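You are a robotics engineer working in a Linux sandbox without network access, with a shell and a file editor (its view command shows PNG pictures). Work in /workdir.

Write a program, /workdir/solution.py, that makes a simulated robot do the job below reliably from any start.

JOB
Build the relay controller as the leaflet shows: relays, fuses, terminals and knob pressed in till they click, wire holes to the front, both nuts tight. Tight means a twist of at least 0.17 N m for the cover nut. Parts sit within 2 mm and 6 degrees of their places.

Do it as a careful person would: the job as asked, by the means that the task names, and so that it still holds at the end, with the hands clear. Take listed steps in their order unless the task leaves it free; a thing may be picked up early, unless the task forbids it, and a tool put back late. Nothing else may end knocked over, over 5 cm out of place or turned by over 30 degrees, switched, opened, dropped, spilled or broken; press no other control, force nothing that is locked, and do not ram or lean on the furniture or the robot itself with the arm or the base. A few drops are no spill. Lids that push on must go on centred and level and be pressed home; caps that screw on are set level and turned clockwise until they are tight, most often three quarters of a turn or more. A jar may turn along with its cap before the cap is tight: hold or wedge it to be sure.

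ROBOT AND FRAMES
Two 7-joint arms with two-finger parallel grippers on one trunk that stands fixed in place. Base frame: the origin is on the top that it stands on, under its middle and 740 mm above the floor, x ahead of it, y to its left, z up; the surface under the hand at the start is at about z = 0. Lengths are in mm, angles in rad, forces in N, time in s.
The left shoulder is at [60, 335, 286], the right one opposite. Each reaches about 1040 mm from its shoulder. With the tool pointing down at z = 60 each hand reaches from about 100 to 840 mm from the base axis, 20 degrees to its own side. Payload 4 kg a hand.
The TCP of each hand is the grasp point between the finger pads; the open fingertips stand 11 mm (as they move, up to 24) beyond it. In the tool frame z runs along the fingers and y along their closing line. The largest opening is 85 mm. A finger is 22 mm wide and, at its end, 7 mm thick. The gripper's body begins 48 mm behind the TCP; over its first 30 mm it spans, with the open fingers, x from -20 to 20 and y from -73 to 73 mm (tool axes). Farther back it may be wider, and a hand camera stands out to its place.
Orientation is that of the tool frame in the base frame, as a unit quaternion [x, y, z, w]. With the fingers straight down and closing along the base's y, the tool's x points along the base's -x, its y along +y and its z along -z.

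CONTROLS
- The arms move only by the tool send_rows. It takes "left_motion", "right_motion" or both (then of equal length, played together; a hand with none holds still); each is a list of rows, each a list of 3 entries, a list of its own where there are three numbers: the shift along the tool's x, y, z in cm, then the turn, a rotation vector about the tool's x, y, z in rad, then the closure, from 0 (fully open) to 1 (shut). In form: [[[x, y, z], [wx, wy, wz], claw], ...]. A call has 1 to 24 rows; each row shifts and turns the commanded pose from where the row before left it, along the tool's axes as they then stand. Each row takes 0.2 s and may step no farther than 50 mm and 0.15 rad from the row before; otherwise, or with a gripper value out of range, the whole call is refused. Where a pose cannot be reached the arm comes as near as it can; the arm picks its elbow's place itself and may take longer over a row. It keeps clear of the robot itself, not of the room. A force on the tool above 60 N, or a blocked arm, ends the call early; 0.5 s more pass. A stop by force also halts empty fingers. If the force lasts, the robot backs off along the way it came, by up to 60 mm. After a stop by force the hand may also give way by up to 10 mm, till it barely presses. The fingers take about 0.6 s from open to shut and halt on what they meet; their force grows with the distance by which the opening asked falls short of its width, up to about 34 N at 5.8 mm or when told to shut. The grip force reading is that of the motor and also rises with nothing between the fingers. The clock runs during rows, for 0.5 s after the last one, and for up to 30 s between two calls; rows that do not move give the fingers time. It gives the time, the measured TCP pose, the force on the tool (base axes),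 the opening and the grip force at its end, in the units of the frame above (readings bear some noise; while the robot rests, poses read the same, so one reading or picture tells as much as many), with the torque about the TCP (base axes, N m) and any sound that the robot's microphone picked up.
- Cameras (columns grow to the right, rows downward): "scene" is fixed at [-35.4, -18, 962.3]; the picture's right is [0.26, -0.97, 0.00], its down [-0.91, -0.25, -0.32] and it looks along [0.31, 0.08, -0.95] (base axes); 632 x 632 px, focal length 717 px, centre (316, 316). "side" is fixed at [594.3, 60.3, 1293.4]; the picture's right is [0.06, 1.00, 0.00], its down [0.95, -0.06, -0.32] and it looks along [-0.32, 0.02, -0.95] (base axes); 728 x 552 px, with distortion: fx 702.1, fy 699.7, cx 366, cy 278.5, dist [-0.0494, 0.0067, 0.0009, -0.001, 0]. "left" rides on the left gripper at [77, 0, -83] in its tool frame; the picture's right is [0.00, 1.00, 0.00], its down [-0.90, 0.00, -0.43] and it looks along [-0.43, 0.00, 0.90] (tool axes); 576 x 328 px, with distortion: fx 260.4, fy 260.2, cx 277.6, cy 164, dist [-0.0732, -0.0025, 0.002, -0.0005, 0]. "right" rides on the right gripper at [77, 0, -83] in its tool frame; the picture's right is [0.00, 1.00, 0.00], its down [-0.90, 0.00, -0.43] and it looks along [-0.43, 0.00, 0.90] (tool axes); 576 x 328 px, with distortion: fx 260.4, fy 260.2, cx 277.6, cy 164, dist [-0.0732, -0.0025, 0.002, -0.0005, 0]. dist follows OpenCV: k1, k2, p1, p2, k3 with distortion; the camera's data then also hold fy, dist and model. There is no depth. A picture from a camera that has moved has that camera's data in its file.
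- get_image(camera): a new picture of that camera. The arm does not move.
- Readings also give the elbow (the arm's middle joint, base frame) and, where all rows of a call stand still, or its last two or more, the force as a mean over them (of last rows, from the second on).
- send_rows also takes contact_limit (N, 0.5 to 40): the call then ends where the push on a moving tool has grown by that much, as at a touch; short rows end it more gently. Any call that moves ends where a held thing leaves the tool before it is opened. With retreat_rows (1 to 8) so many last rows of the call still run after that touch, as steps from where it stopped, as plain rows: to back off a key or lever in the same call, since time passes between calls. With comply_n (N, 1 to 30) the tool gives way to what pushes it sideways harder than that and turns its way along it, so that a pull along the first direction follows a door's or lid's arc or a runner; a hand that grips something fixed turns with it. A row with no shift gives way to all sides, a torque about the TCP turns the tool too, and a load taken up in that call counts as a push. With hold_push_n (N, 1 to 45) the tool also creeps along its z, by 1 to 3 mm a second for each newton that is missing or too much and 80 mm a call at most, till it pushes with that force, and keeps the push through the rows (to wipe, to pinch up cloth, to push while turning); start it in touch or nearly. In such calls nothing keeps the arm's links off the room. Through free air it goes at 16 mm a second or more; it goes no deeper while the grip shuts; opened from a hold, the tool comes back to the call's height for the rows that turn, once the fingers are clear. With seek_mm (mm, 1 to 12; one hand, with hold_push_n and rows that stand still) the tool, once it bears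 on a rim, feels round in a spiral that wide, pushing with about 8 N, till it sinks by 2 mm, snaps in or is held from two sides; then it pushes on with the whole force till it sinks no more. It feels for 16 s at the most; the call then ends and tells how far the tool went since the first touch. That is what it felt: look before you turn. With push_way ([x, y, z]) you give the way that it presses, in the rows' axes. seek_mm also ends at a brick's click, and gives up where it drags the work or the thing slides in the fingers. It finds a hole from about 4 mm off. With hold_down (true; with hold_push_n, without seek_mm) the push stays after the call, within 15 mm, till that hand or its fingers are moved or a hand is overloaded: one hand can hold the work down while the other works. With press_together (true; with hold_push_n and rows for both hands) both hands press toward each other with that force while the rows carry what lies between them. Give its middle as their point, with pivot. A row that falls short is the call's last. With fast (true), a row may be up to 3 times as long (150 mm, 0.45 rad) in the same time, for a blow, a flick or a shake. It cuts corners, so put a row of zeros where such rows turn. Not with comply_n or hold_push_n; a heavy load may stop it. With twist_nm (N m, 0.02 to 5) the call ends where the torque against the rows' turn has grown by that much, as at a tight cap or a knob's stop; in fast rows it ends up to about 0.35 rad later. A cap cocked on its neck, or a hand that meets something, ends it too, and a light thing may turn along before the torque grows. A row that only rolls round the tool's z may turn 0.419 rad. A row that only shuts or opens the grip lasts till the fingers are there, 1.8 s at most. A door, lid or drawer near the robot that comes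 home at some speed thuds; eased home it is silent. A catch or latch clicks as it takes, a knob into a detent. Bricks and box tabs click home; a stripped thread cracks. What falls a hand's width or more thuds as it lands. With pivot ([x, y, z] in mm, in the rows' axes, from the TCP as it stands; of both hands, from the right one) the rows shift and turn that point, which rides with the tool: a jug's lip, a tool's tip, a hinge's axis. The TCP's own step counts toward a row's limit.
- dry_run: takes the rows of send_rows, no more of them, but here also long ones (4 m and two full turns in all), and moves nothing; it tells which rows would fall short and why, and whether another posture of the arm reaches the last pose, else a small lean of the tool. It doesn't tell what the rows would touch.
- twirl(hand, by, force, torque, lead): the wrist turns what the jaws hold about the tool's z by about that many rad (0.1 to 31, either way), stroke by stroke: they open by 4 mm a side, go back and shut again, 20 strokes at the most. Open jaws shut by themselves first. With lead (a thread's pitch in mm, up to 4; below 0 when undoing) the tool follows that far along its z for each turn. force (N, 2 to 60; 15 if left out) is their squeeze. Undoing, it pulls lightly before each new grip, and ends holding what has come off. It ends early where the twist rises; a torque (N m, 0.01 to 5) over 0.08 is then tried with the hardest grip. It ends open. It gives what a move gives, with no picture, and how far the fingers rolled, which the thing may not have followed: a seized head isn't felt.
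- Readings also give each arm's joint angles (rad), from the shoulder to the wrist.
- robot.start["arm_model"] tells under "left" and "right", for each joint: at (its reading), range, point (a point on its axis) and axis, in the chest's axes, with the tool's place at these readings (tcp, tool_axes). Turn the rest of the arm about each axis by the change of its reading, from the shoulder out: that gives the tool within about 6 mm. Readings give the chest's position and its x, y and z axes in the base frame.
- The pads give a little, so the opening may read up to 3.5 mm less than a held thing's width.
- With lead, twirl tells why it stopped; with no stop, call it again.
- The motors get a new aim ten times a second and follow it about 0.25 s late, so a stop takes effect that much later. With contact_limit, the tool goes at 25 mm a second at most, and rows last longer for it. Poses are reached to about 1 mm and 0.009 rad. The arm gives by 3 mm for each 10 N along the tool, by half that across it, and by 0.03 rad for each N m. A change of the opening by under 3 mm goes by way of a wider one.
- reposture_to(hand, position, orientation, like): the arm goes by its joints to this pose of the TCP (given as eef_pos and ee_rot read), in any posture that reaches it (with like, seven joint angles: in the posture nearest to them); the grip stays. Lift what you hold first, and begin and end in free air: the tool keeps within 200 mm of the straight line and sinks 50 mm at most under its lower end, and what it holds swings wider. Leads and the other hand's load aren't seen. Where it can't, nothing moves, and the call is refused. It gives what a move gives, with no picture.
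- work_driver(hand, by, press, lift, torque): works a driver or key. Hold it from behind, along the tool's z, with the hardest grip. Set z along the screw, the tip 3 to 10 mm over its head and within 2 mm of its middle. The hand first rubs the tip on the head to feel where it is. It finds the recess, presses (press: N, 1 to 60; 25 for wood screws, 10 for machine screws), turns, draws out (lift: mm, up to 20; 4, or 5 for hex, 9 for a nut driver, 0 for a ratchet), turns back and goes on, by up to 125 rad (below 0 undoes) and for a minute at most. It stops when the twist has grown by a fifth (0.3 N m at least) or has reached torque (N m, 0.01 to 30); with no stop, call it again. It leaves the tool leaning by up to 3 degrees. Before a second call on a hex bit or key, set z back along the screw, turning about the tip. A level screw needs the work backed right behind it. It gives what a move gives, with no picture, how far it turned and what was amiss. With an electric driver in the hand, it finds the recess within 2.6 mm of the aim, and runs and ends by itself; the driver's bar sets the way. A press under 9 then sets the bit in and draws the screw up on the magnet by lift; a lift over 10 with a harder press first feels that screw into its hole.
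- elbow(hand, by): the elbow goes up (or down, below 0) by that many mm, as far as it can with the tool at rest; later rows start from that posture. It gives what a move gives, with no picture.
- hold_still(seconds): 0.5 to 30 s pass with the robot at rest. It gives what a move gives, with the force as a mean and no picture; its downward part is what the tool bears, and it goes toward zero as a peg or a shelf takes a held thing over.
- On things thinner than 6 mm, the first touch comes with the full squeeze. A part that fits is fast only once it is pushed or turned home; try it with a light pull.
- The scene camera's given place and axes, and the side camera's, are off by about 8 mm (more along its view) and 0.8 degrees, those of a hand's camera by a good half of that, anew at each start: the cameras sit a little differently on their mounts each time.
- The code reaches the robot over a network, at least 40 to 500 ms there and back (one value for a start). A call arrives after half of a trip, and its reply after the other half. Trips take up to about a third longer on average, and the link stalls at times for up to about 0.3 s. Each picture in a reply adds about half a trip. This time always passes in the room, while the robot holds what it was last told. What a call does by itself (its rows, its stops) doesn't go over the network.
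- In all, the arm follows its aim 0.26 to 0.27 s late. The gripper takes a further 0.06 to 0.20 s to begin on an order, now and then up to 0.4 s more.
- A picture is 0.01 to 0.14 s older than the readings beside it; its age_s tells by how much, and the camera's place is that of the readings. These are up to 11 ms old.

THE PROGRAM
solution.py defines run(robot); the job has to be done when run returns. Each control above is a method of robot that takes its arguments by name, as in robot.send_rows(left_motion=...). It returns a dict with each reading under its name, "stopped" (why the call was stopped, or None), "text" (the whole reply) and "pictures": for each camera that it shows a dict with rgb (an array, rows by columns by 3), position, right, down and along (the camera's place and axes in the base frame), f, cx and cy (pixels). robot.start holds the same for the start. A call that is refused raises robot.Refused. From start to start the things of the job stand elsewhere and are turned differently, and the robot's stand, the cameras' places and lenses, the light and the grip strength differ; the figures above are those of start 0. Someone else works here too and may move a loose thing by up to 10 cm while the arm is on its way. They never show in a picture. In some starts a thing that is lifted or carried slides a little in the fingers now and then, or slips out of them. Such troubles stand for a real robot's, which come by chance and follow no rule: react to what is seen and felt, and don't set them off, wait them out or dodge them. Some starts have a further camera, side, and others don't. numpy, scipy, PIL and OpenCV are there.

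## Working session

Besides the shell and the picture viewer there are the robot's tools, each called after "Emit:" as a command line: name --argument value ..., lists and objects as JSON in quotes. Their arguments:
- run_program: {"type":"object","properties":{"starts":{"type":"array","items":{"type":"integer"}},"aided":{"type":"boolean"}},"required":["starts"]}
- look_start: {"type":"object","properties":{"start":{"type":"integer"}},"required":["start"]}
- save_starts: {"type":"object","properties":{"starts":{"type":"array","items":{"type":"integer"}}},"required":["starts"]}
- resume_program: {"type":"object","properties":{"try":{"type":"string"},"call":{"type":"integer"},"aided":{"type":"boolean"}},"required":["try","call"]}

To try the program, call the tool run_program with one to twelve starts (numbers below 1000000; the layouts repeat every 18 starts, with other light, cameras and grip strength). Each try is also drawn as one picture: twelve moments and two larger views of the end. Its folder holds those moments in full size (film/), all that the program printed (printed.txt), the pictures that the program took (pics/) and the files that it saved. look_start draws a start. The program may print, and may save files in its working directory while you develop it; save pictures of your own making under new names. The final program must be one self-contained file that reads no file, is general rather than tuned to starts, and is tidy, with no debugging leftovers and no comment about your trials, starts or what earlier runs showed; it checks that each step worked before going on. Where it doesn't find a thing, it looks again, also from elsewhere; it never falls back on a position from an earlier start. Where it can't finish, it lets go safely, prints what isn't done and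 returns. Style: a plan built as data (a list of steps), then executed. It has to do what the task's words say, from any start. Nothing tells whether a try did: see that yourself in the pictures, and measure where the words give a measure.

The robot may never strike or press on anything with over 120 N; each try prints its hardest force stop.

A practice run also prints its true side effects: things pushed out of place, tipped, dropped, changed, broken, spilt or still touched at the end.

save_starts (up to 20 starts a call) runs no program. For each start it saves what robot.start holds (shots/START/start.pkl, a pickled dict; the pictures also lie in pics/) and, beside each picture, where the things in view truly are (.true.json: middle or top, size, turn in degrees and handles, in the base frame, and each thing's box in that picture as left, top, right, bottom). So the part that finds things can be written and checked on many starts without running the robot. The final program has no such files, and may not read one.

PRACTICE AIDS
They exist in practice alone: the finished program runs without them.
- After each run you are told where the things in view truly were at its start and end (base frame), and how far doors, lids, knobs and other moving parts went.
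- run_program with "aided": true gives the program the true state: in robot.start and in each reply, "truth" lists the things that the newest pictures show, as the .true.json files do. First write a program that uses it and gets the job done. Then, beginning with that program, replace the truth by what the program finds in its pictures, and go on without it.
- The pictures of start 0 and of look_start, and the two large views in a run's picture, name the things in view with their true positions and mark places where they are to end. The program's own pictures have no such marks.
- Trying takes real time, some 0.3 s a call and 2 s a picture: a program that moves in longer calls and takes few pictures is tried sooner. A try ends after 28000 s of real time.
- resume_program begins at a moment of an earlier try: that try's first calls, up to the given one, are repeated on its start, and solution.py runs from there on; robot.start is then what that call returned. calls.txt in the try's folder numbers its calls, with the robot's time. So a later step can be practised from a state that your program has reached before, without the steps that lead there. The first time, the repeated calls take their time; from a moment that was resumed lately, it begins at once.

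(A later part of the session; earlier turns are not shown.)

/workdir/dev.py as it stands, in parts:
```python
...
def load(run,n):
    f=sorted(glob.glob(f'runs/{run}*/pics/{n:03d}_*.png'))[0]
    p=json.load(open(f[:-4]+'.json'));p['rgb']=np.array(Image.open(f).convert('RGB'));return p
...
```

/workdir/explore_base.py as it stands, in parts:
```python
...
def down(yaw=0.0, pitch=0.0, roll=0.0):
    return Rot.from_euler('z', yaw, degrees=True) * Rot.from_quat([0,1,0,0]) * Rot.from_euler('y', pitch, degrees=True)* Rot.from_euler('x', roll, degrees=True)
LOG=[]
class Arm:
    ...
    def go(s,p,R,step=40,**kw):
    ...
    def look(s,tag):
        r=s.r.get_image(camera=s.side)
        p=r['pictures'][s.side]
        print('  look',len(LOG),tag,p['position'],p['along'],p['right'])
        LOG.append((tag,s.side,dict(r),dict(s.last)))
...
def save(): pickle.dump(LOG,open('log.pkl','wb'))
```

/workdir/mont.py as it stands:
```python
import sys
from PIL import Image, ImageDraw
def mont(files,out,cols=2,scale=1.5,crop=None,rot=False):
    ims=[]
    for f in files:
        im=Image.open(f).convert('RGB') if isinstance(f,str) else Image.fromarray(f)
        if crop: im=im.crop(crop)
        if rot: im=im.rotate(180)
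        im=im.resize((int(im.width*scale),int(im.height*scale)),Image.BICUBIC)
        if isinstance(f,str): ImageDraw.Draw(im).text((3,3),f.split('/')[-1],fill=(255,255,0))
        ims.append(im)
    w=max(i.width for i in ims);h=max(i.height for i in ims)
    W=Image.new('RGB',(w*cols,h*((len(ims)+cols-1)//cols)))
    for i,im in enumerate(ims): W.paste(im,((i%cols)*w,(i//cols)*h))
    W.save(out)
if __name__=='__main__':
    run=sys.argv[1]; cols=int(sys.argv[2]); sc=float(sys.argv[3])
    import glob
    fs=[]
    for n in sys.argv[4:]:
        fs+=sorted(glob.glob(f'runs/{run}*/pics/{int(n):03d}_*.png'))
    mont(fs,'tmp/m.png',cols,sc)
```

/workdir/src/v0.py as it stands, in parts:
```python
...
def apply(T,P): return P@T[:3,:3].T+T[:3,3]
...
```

Emit:
run_program --starts '[4,5]' --aided true

```text
start 4: the program ran to its end; ended at 49 s after 36 calls; force stops 0; side effects: none; picture: runs/005_start4/film.png
truly, at the start (base frame, mm): spacer middle [406.0, 182.0, 14.0], turned -132.0 degrees; spacer middle [601.0, -182.0, 6.0], turned 31.0 degrees; spacer middle [156.0, 131.0, 6.0], turned -145.0 degrees; spacer middle [451.0, -129.0, 14.0], turned -61.0 degrees; controller board middle [236.0, 338.0, 45.0], turned -77.0 degrees; controller cover middle [401.0, 378.0, 37.0], turned 124.0 degrees; plug-in relay middle [410.0, -85.0, 26.0], turned -90.0 degrees; plug-in relay middle [410.0, -145.0, 26.0], turned -90.0 degrees; plug-in relay middle [410.0, -205.0, 26.0], turned -90.0 degrees; green terminal middle [290.0, -85.0, 25.0], turned -90.0 degrees; green terminal middle [235.0, -141.0, 15.0], turned 95.0 degrees; supply terminal middle [290.0, -205.0, 25.0], turned -90.0 degrees; red fuse middle [350.0, -85.0, 24.0], turned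 -90.0 degrees; blue fuse middle [350.0, -145.0, 24.0], turned -90.0 degrees; cover nut middle [233.0, 171.0, 15.0], turned 58.0 degrees; cover nut middle [240.0, 36.0, 15.0], turned -90.0 degrees
truly, at the end (base frame, mm): spacer middle [406.0, 182.0, 14.0], turned -132.0 degrees; spacer middle [601.0, -182.0, 6.0], turned 31.0 degrees; spacer middle [156.0, 131.0, 6.0], turned -145.0 degrees; spacer middle [451.0, -129.0, 14.0], turned -61.0 degrees; controller board middle [236.0, 338.0, 45.0], turned -77.0 degrees; controller cover middle [401.0, 378.0, 37.0], turned 124.0 degrees; plug-in relay middle [410.0, -85.0, 26.0], turned -90.0 degrees; plug-in relay middle [410.0, -145.0, 26.0], turned -90.0 degrees; plug-in relay middle [410.0, -205.0, 26.0], turned -90.0 degrees; green terminal middle [290.0, -85.0, 25.0], turned -90.0 degrees; green terminal middle [235.0, -141.0, 15.0], turned 95.0 degrees; supply terminal middle [290.0, -205.0, 25.0], turned -90.0 degrees; red fuse middle [350.0, -85.0, 24.0], turned -90.0 degrees; blue fuse middle [350.0, -145.0, 24.0], turned -90.0 degrees; cover nut middle [233.0, 171.0, 15.0], turned 58.0 degrees; cover nut middle [240.0, 36.0, 15.0], turned -90.0 degrees
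0 [] ["right joints allow a turn about the tool's z of"]
r go [256.8   36.    58.42] -> [254.9, 34.7, 59.2] [-0.001, 1.0, -0.003, 0.001] F [-0.4, -0.4, 0.3] w 85.2 0.1 None t 28.0 [] ["right joints allow a turn about the tool's z of"]
  look 7 nut [177.2  34.1 141.8] [ 0.431 -0.004 -0.902] [-0.001  1.    -0.005]
r go [268.733  36.     69.968] -> [269.1, 36.9, 69.7] [0.0, 0.985, 0.0, -0.175] F [0.0, -0.1, -0.1] w 85.2 0.1 None t 29.4 [] ["right joints allow a turn about the tool's z of"]
  look 8 nut [225.4  36.  174. ] [ 0.092 -0.    -0.996] [0.003 1.    0.   ]
r go [236.904  41.363  68.562] -> [238.2, 41.4, 68.2] [0.494, 0.852, -0.084, 0.151] F [-0.9, -0.2, -0.3] w 85.2 0.0 None t 31.9 [] ["right joints allow a turn about the tool's z of"]
  look 9 nut [187.1 127.3 119.6] [ 0.357 -0.616 -0.703] [0.867 0.498 0.004]
r go [ 330. -100.  200.] -> [329.9, -100.5, 199.9] [-0.002, 1.0, 0.0, -0.002] F [0.5, -0.9, -0.9] w 85.2 0.1 None t 34.8 [] ["right joints allow a turn about the tool's z of"]
r go [ 366.8  -205.     68.42] -> [367.1, -203.9, 69.7] [0.0, 1.0, -0.001, -0.001] F [-0.7, -0.3, 1.1] w 85.2 0.1 None t 36.5 [] ["right joints allow a turn about the tool's z of"]
  look 10 knob [ 290.1 -204.5  152.6] [ 0.43  -0.003 -0.903] [ 0.001  1.    -0.003]
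r go [ 343.339 -193.463   85.577] -> [343.5, -193.2, 85.2] [0.494, 0.852, -0.087, 0.151] F [-0.7, -0.3, -0.3] w 85.2 0.0 None t 38.9 [] ["right joints allow a turn about the tool's z of"]
  look 11 knob [ 292.9 -106.9  136.4] [ 0.353 -0.62  -0.7  ] [ 0.869  0.495 -0.   ]
r go [ 350.    -233.733   79.968] -> [349.9, -235.0, 79.7] [0.694, 0.699, 0.124, -0.121] F [0.5, 1.1, 0.4] w 85.2 0.1 None t 41.3 [] ["right joints allow a turn about the tool's z of"]
  look 12 knob [ 348.7 -192.1  183.7] [ 0.004 -0.096 -0.995] [1.    0.003 0.004]
r go [ 330. -100.  200.] -> [331.6, -98.7, 200.6] [0.0, 1.0, 0.002, 0.0] F [-0.1, -0.4, -1.3] w 85.2 0.1 None t 44.5 [] ["right joints allow a turn about the tool's z of"]
r go [342.5    2.   122.45] -> [342.2, 2.1, 118.2] [0.003, 1.0, -0.003, -0.001] F [0.1, -0.4, 0.2] w 85.2 0.0 None t 46.0 [] ["right joints allow a turn about the tool's z of"]
  look 13 stud [265.1   2.  201. ] [ 0.429 -0.008 -0.903] [ 0.007  1.    -0.005]
r go [323.339  13.537 130.577] -> [324.2, 11.3, 134.3] [0.492, 0.853, -0.087, 0.151] F [-0.4, 1.6, -1.0] w 85.2 0.1 None t 48.4 [] ["right joints allow a turn about the tool's z of"]
  look 14 stud [273.5  97.9 185.5] [ 0.356 -0.619 -0.7  ] [ 0.867  0.499 -0.001]

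start 5: the program ran to its end; ended at 53 s after 36 calls; force stops 0; side effects: none; picture: runs/005_start5/film.png
truly, at the start (base frame, mm): spacer middle [204.0, -21.0, 6.0], turned -22.0 degrees; spacer middle [280.0, 216.0, 14.0], turned -109.0 degrees; spacer middle [240.0, -57.0, 14.0], turned 84.0 degrees; spacer middle [160.0, -103.0, 6.0], turned -73.0 degrees; controller board middle [204.0, 361.0, 39.0], turned -89.0 degrees; controller cover middle [424.0, 282.0, 37.0], turned -84.0 degrees; plug-in relay middle [410.0, -85.0, 26.0], turned -90.0 degrees; plug-in relay middle [410.0, -145.0, 26.0], turned -90.0 degrees; plug-in relay middle [410.0, -205.0, 26.0], turned -90.0 degrees; green terminal middle [290.0, -85.0, 25.0], turned -90.0 degrees; green terminal middle [290.0, -145.0, 25.0], turned -90.0 degrees; supply terminal middle [290.0, -205.0, 25.0], turned -90.0 degrees; red fuse middle [350.0, -85.0, 24.0], turned -90.0 degrees; blue fuse middle [353.0, -135.0, 19.0], turned 13.0 degrees; cover nut middle [240.0, 104.0, 15.0], turned -90.0 degrees; cover nut middle [240.0, 36.0, 15.0], turned -90.0 degrees
truly, at the end (base frame, mm): spacer middle [204.0, -21.0, 6.0], turned -22.0 degrees; spacer middle [280.0, 216.0, 14.0], turned -109.0 degrees; spacer middle [240.0, -57.0, 14.0], turned 84.0 degrees; spacer middle [160.0, -103.0, 6.0], turned -73.0 degrees; controller board middle [204.0, 361.0, 39.0], turned -89.0 degrees; controller cover middle [424.0, 282.0, 37.0], turned -84.0 degrees; plug-in relay middle [410.0, -85.0, 26.0], turned -90.0 degrees; plug-in relay middle [410.0, -145.0, 26.0], turned -90.0 degrees; plug-in relay middle [410.0, -205.0, 26.0], turned -90.0 degrees; green terminal middle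 [290.0, -85.0, 25.0], turned -90.0 degrees; green terminal middle [290.0, -145.0, 25.0], turned -90.0 degrees; supply terminal middle [290.0, -205.0, 25.0], turned -90.0 degrees; red fuse middle [350.0, -85.0, 24.0], turned -90.0 degrees; blue fuse middle [353.0, -135.0, 19.0], turned 13.0 degrees; cover nut middle [240.0, 104.0, 15.0], turned -90.0 degrees; cover nut middle [244.0, -14.0, 15.0], turned -59.0 degrees
 t 28.1 [] ["right joints allow a turn about the tool's z of"]
r go [256.8   36.    58.42] -> [256.2, 36.2, 60.0] [0.001, 1.0, 0.002, -0.002] F [0.2, -0.5, 0.2] w 85.2 0.1 None t 30.8 [] ["right joints allow a turn about the tool's z of"]
  look 7 nut [179.6  35.5 141.9] [ 0.428  0.003 -0.904] [0.002 1.    0.004]
r go [268.733  36.     69.968] -> [269.0, 37.3, 68.7] [0.0, 0.985, -0.004, -0.172] F [-0.3, 0.2, 0.7] w 85.2 0.1 None t 33.1 [] ["right joints allow a turn about the tool's z of"]
  look 8 nut [224.7  37.2 171.3] [ 0.1   -0.006 -0.995] [ 0.     1.    -0.006]
r go [236.904  41.363  68.562] -> [237.4, 40.6, 68.8] [0.494, 0.852, -0.085, 0.15] F [0.5, 0.7, -0.6] w 85.2 0.0 None t 35.8 [] ["right joints allow a turn about the tool's z of"]
  look 9 nut [186.8 126.  119.3] [ 0.356 -0.615 -0.704] [0.867 0.498 0.003]
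r go [ 330. -100.  200.] -> [329.9, -101.6, 198.4] [-0.004, 1.0, 0.001, 0.0] F [-0.5, -0.4, -0.1] w 85.2 0.0 None t 38.4 [] ["right joints allow a turn about the tool's z of"]
r go [ 366.8  -205.     68.42] -> [364.1, -204.5, 69.2] [-0.001, 1.0, -0.001, -0.002] F [0.0, 0.4, 0.4] w 85.2 0.0 None t 40.2 [] ["right joints allow a turn about the tool's z of"]
  look 10 knob [ 287.4 -204.8  151.1] [ 0.428 -0.002 -0.904] [ 0.003  1.    -0.001]
r go [ 343.339 -193.463   85.577] -> [346.1, -191.7, 85.6] [0.497, 0.85, -0.087, 0.152] F [0.9, 0.2, 0.6] w 85.2 0.0 None t 42.8 [] ["right joints allow a turn about the tool's z of"]
  look 11 knob [ 295.9 -105.8  135.7] [ 0.355 -0.62  -0.699] [0.87  0.493 0.004]
r go [ 350.    -233.733   79.968] -> [349.1, -234.7, 80.3] [0.696, 0.697, 0.124, -0.124] F [0.6, 0.7, -0.3] w 85.2 0.1 None t 45.1 [] ["right joints allow a turn about the tool's z of"]
  look 12 knob [ 349.1 -192.1  183.5] [ 0.001 -0.09  -0.996] [1.    0.001 0.001]
r go [ 330. -100.  200.] -> [330.6, -100.5, 199.7] [-0.001, 1.0, -0.002, 0.0] F [1.1, -0.3, -0.3] w 85.2 0.0 None t 48.6 [] ["right joints allow a turn about the tool's z of"]
r go [342.5    2.   122.45] -> [341.9, 2.0, 121.4] [-0.001, 1.0, -0.003, -0.001] F [0.2, -1.0, 0.1] w 85.2 0.1 None t 50.2 [] ["right joints allow a turn about the tool's z of"]
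  look 13 stud [265.2   1.5 203.5] [ 0.43  -0.003 -0.903] [-0.     1.    -0.003]
r go [323.339  13.537 130.577] -> [323.0, 14.3, 130.9] [0.494, 0.853, -0.081, 0.149] F [0.3, -0.2, -0.1] w 85.2 0.1 None t 52.8 [] ["right joints allow a turn about the tool's z of"]
  look 14 stud [272.3  99.3 182.6] [ 0.36  -0.608 -0.708] [0.865 0.501 0.011]
```

```bash
cd /workdir; python3 - <<'E'
from dev import *
from mont import mont
ims=[]
for run,idx in(('005_start4',(0,1,3,5,6,7,9,10,11,14)),('005_start5',(0,1,3,5,6))):
  L=pickle.load(open(f'runs/{run}/log.pkl','rb'))
  for i in idx: ims.append(L[i][2]['pictures'][L[i][1]]['rgb'])
mont(ims,'tmp/m.png',5,2.6,crop=(208,94,348,234))
E
```

```text
(no output)
```

View /workdir/tmp/m.png

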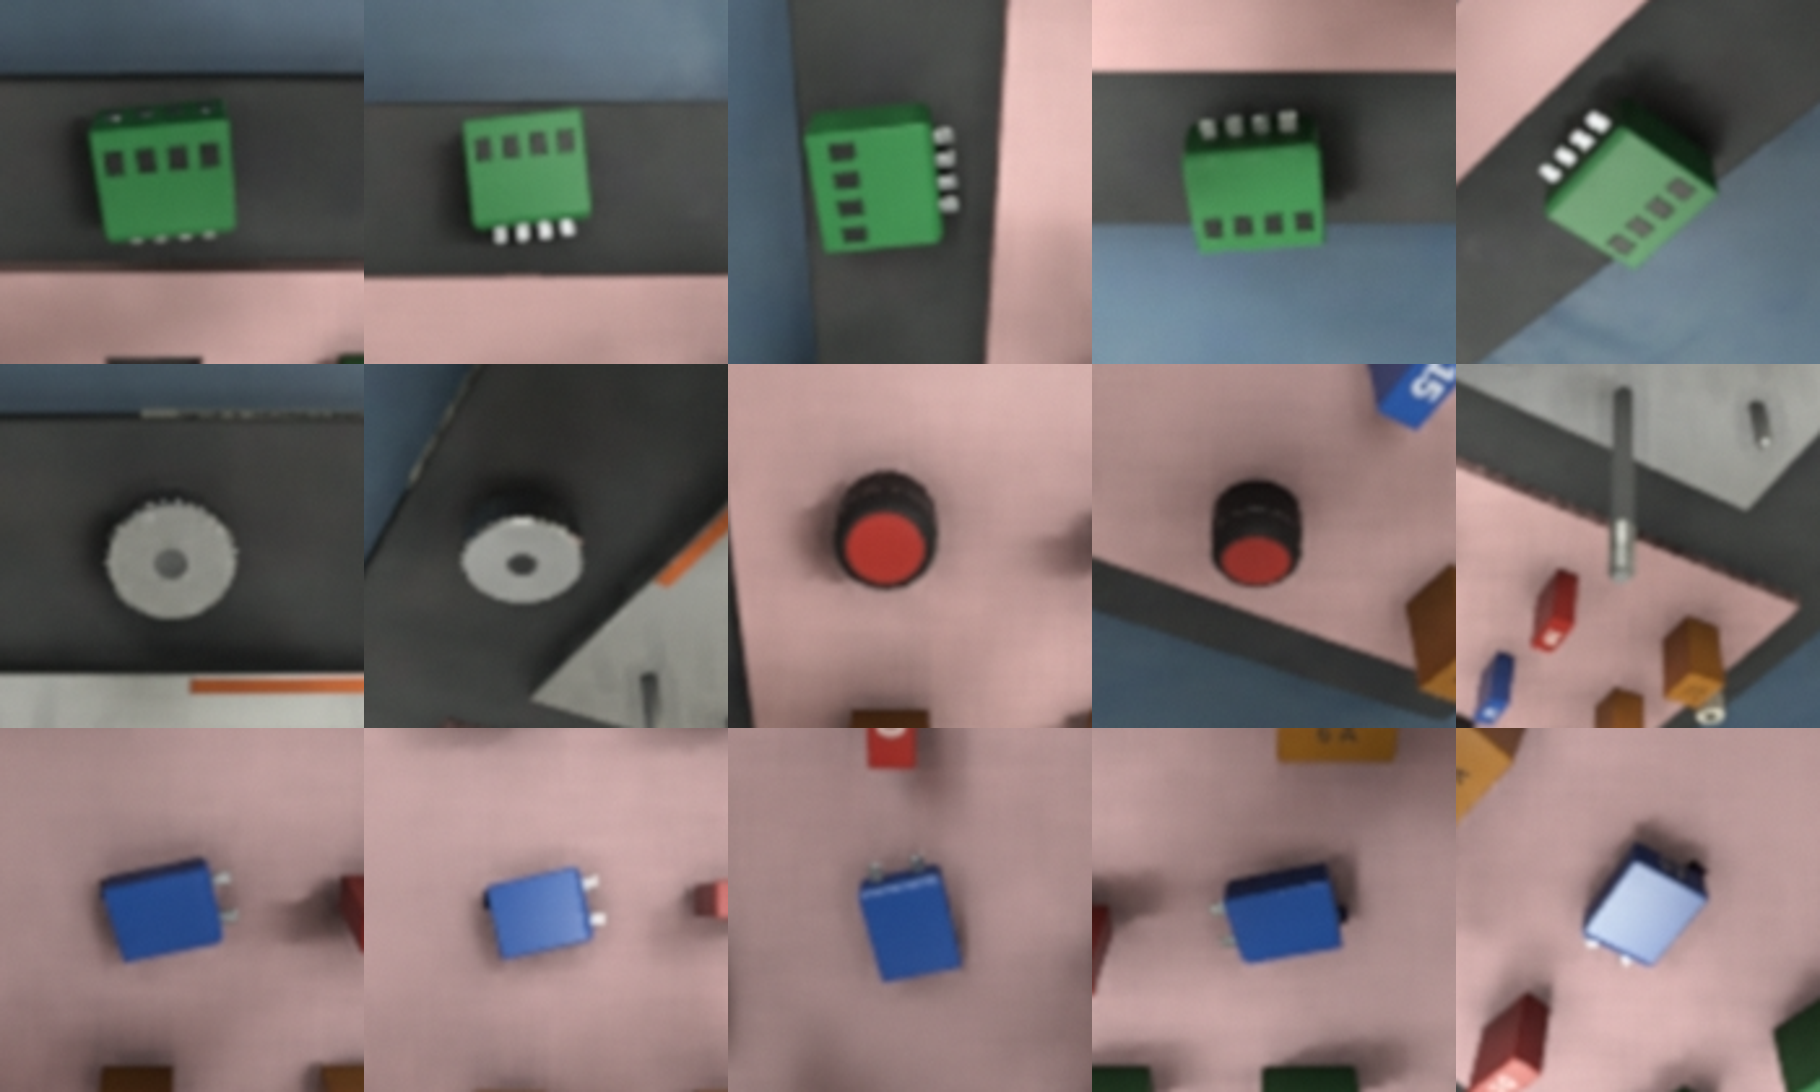

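```bash
cd /workdir; cat explore_base.py > solution.py; cat >> solution.py <<'E'
def nadir(a,c,yaw=0,tag='survey'):
    R=down(yaw,25.4)
    a.go(np.array(c)-R.apply([77,0,-83]),R,step=48);a.look(tag)
def run(robot):
    L=Arm(robot,'left');R=Arm(robot,'right')
    R.go([430,-300,330],down(0,25),step=48)
    nadir(L,[480,280,400]);nadir(L,[260,280,400])
    nadir(R,[480,-240,400]);nadir(R,[260,-240,400])
    L.go([330,380,330],down(0,25),step=48)
    nadir(R,[260,20,400]);nadir(R,[450,20,400])
    LOG.append(('truth',robot.start.get('truth')))
    save()
E
```

```text
(no output)
```

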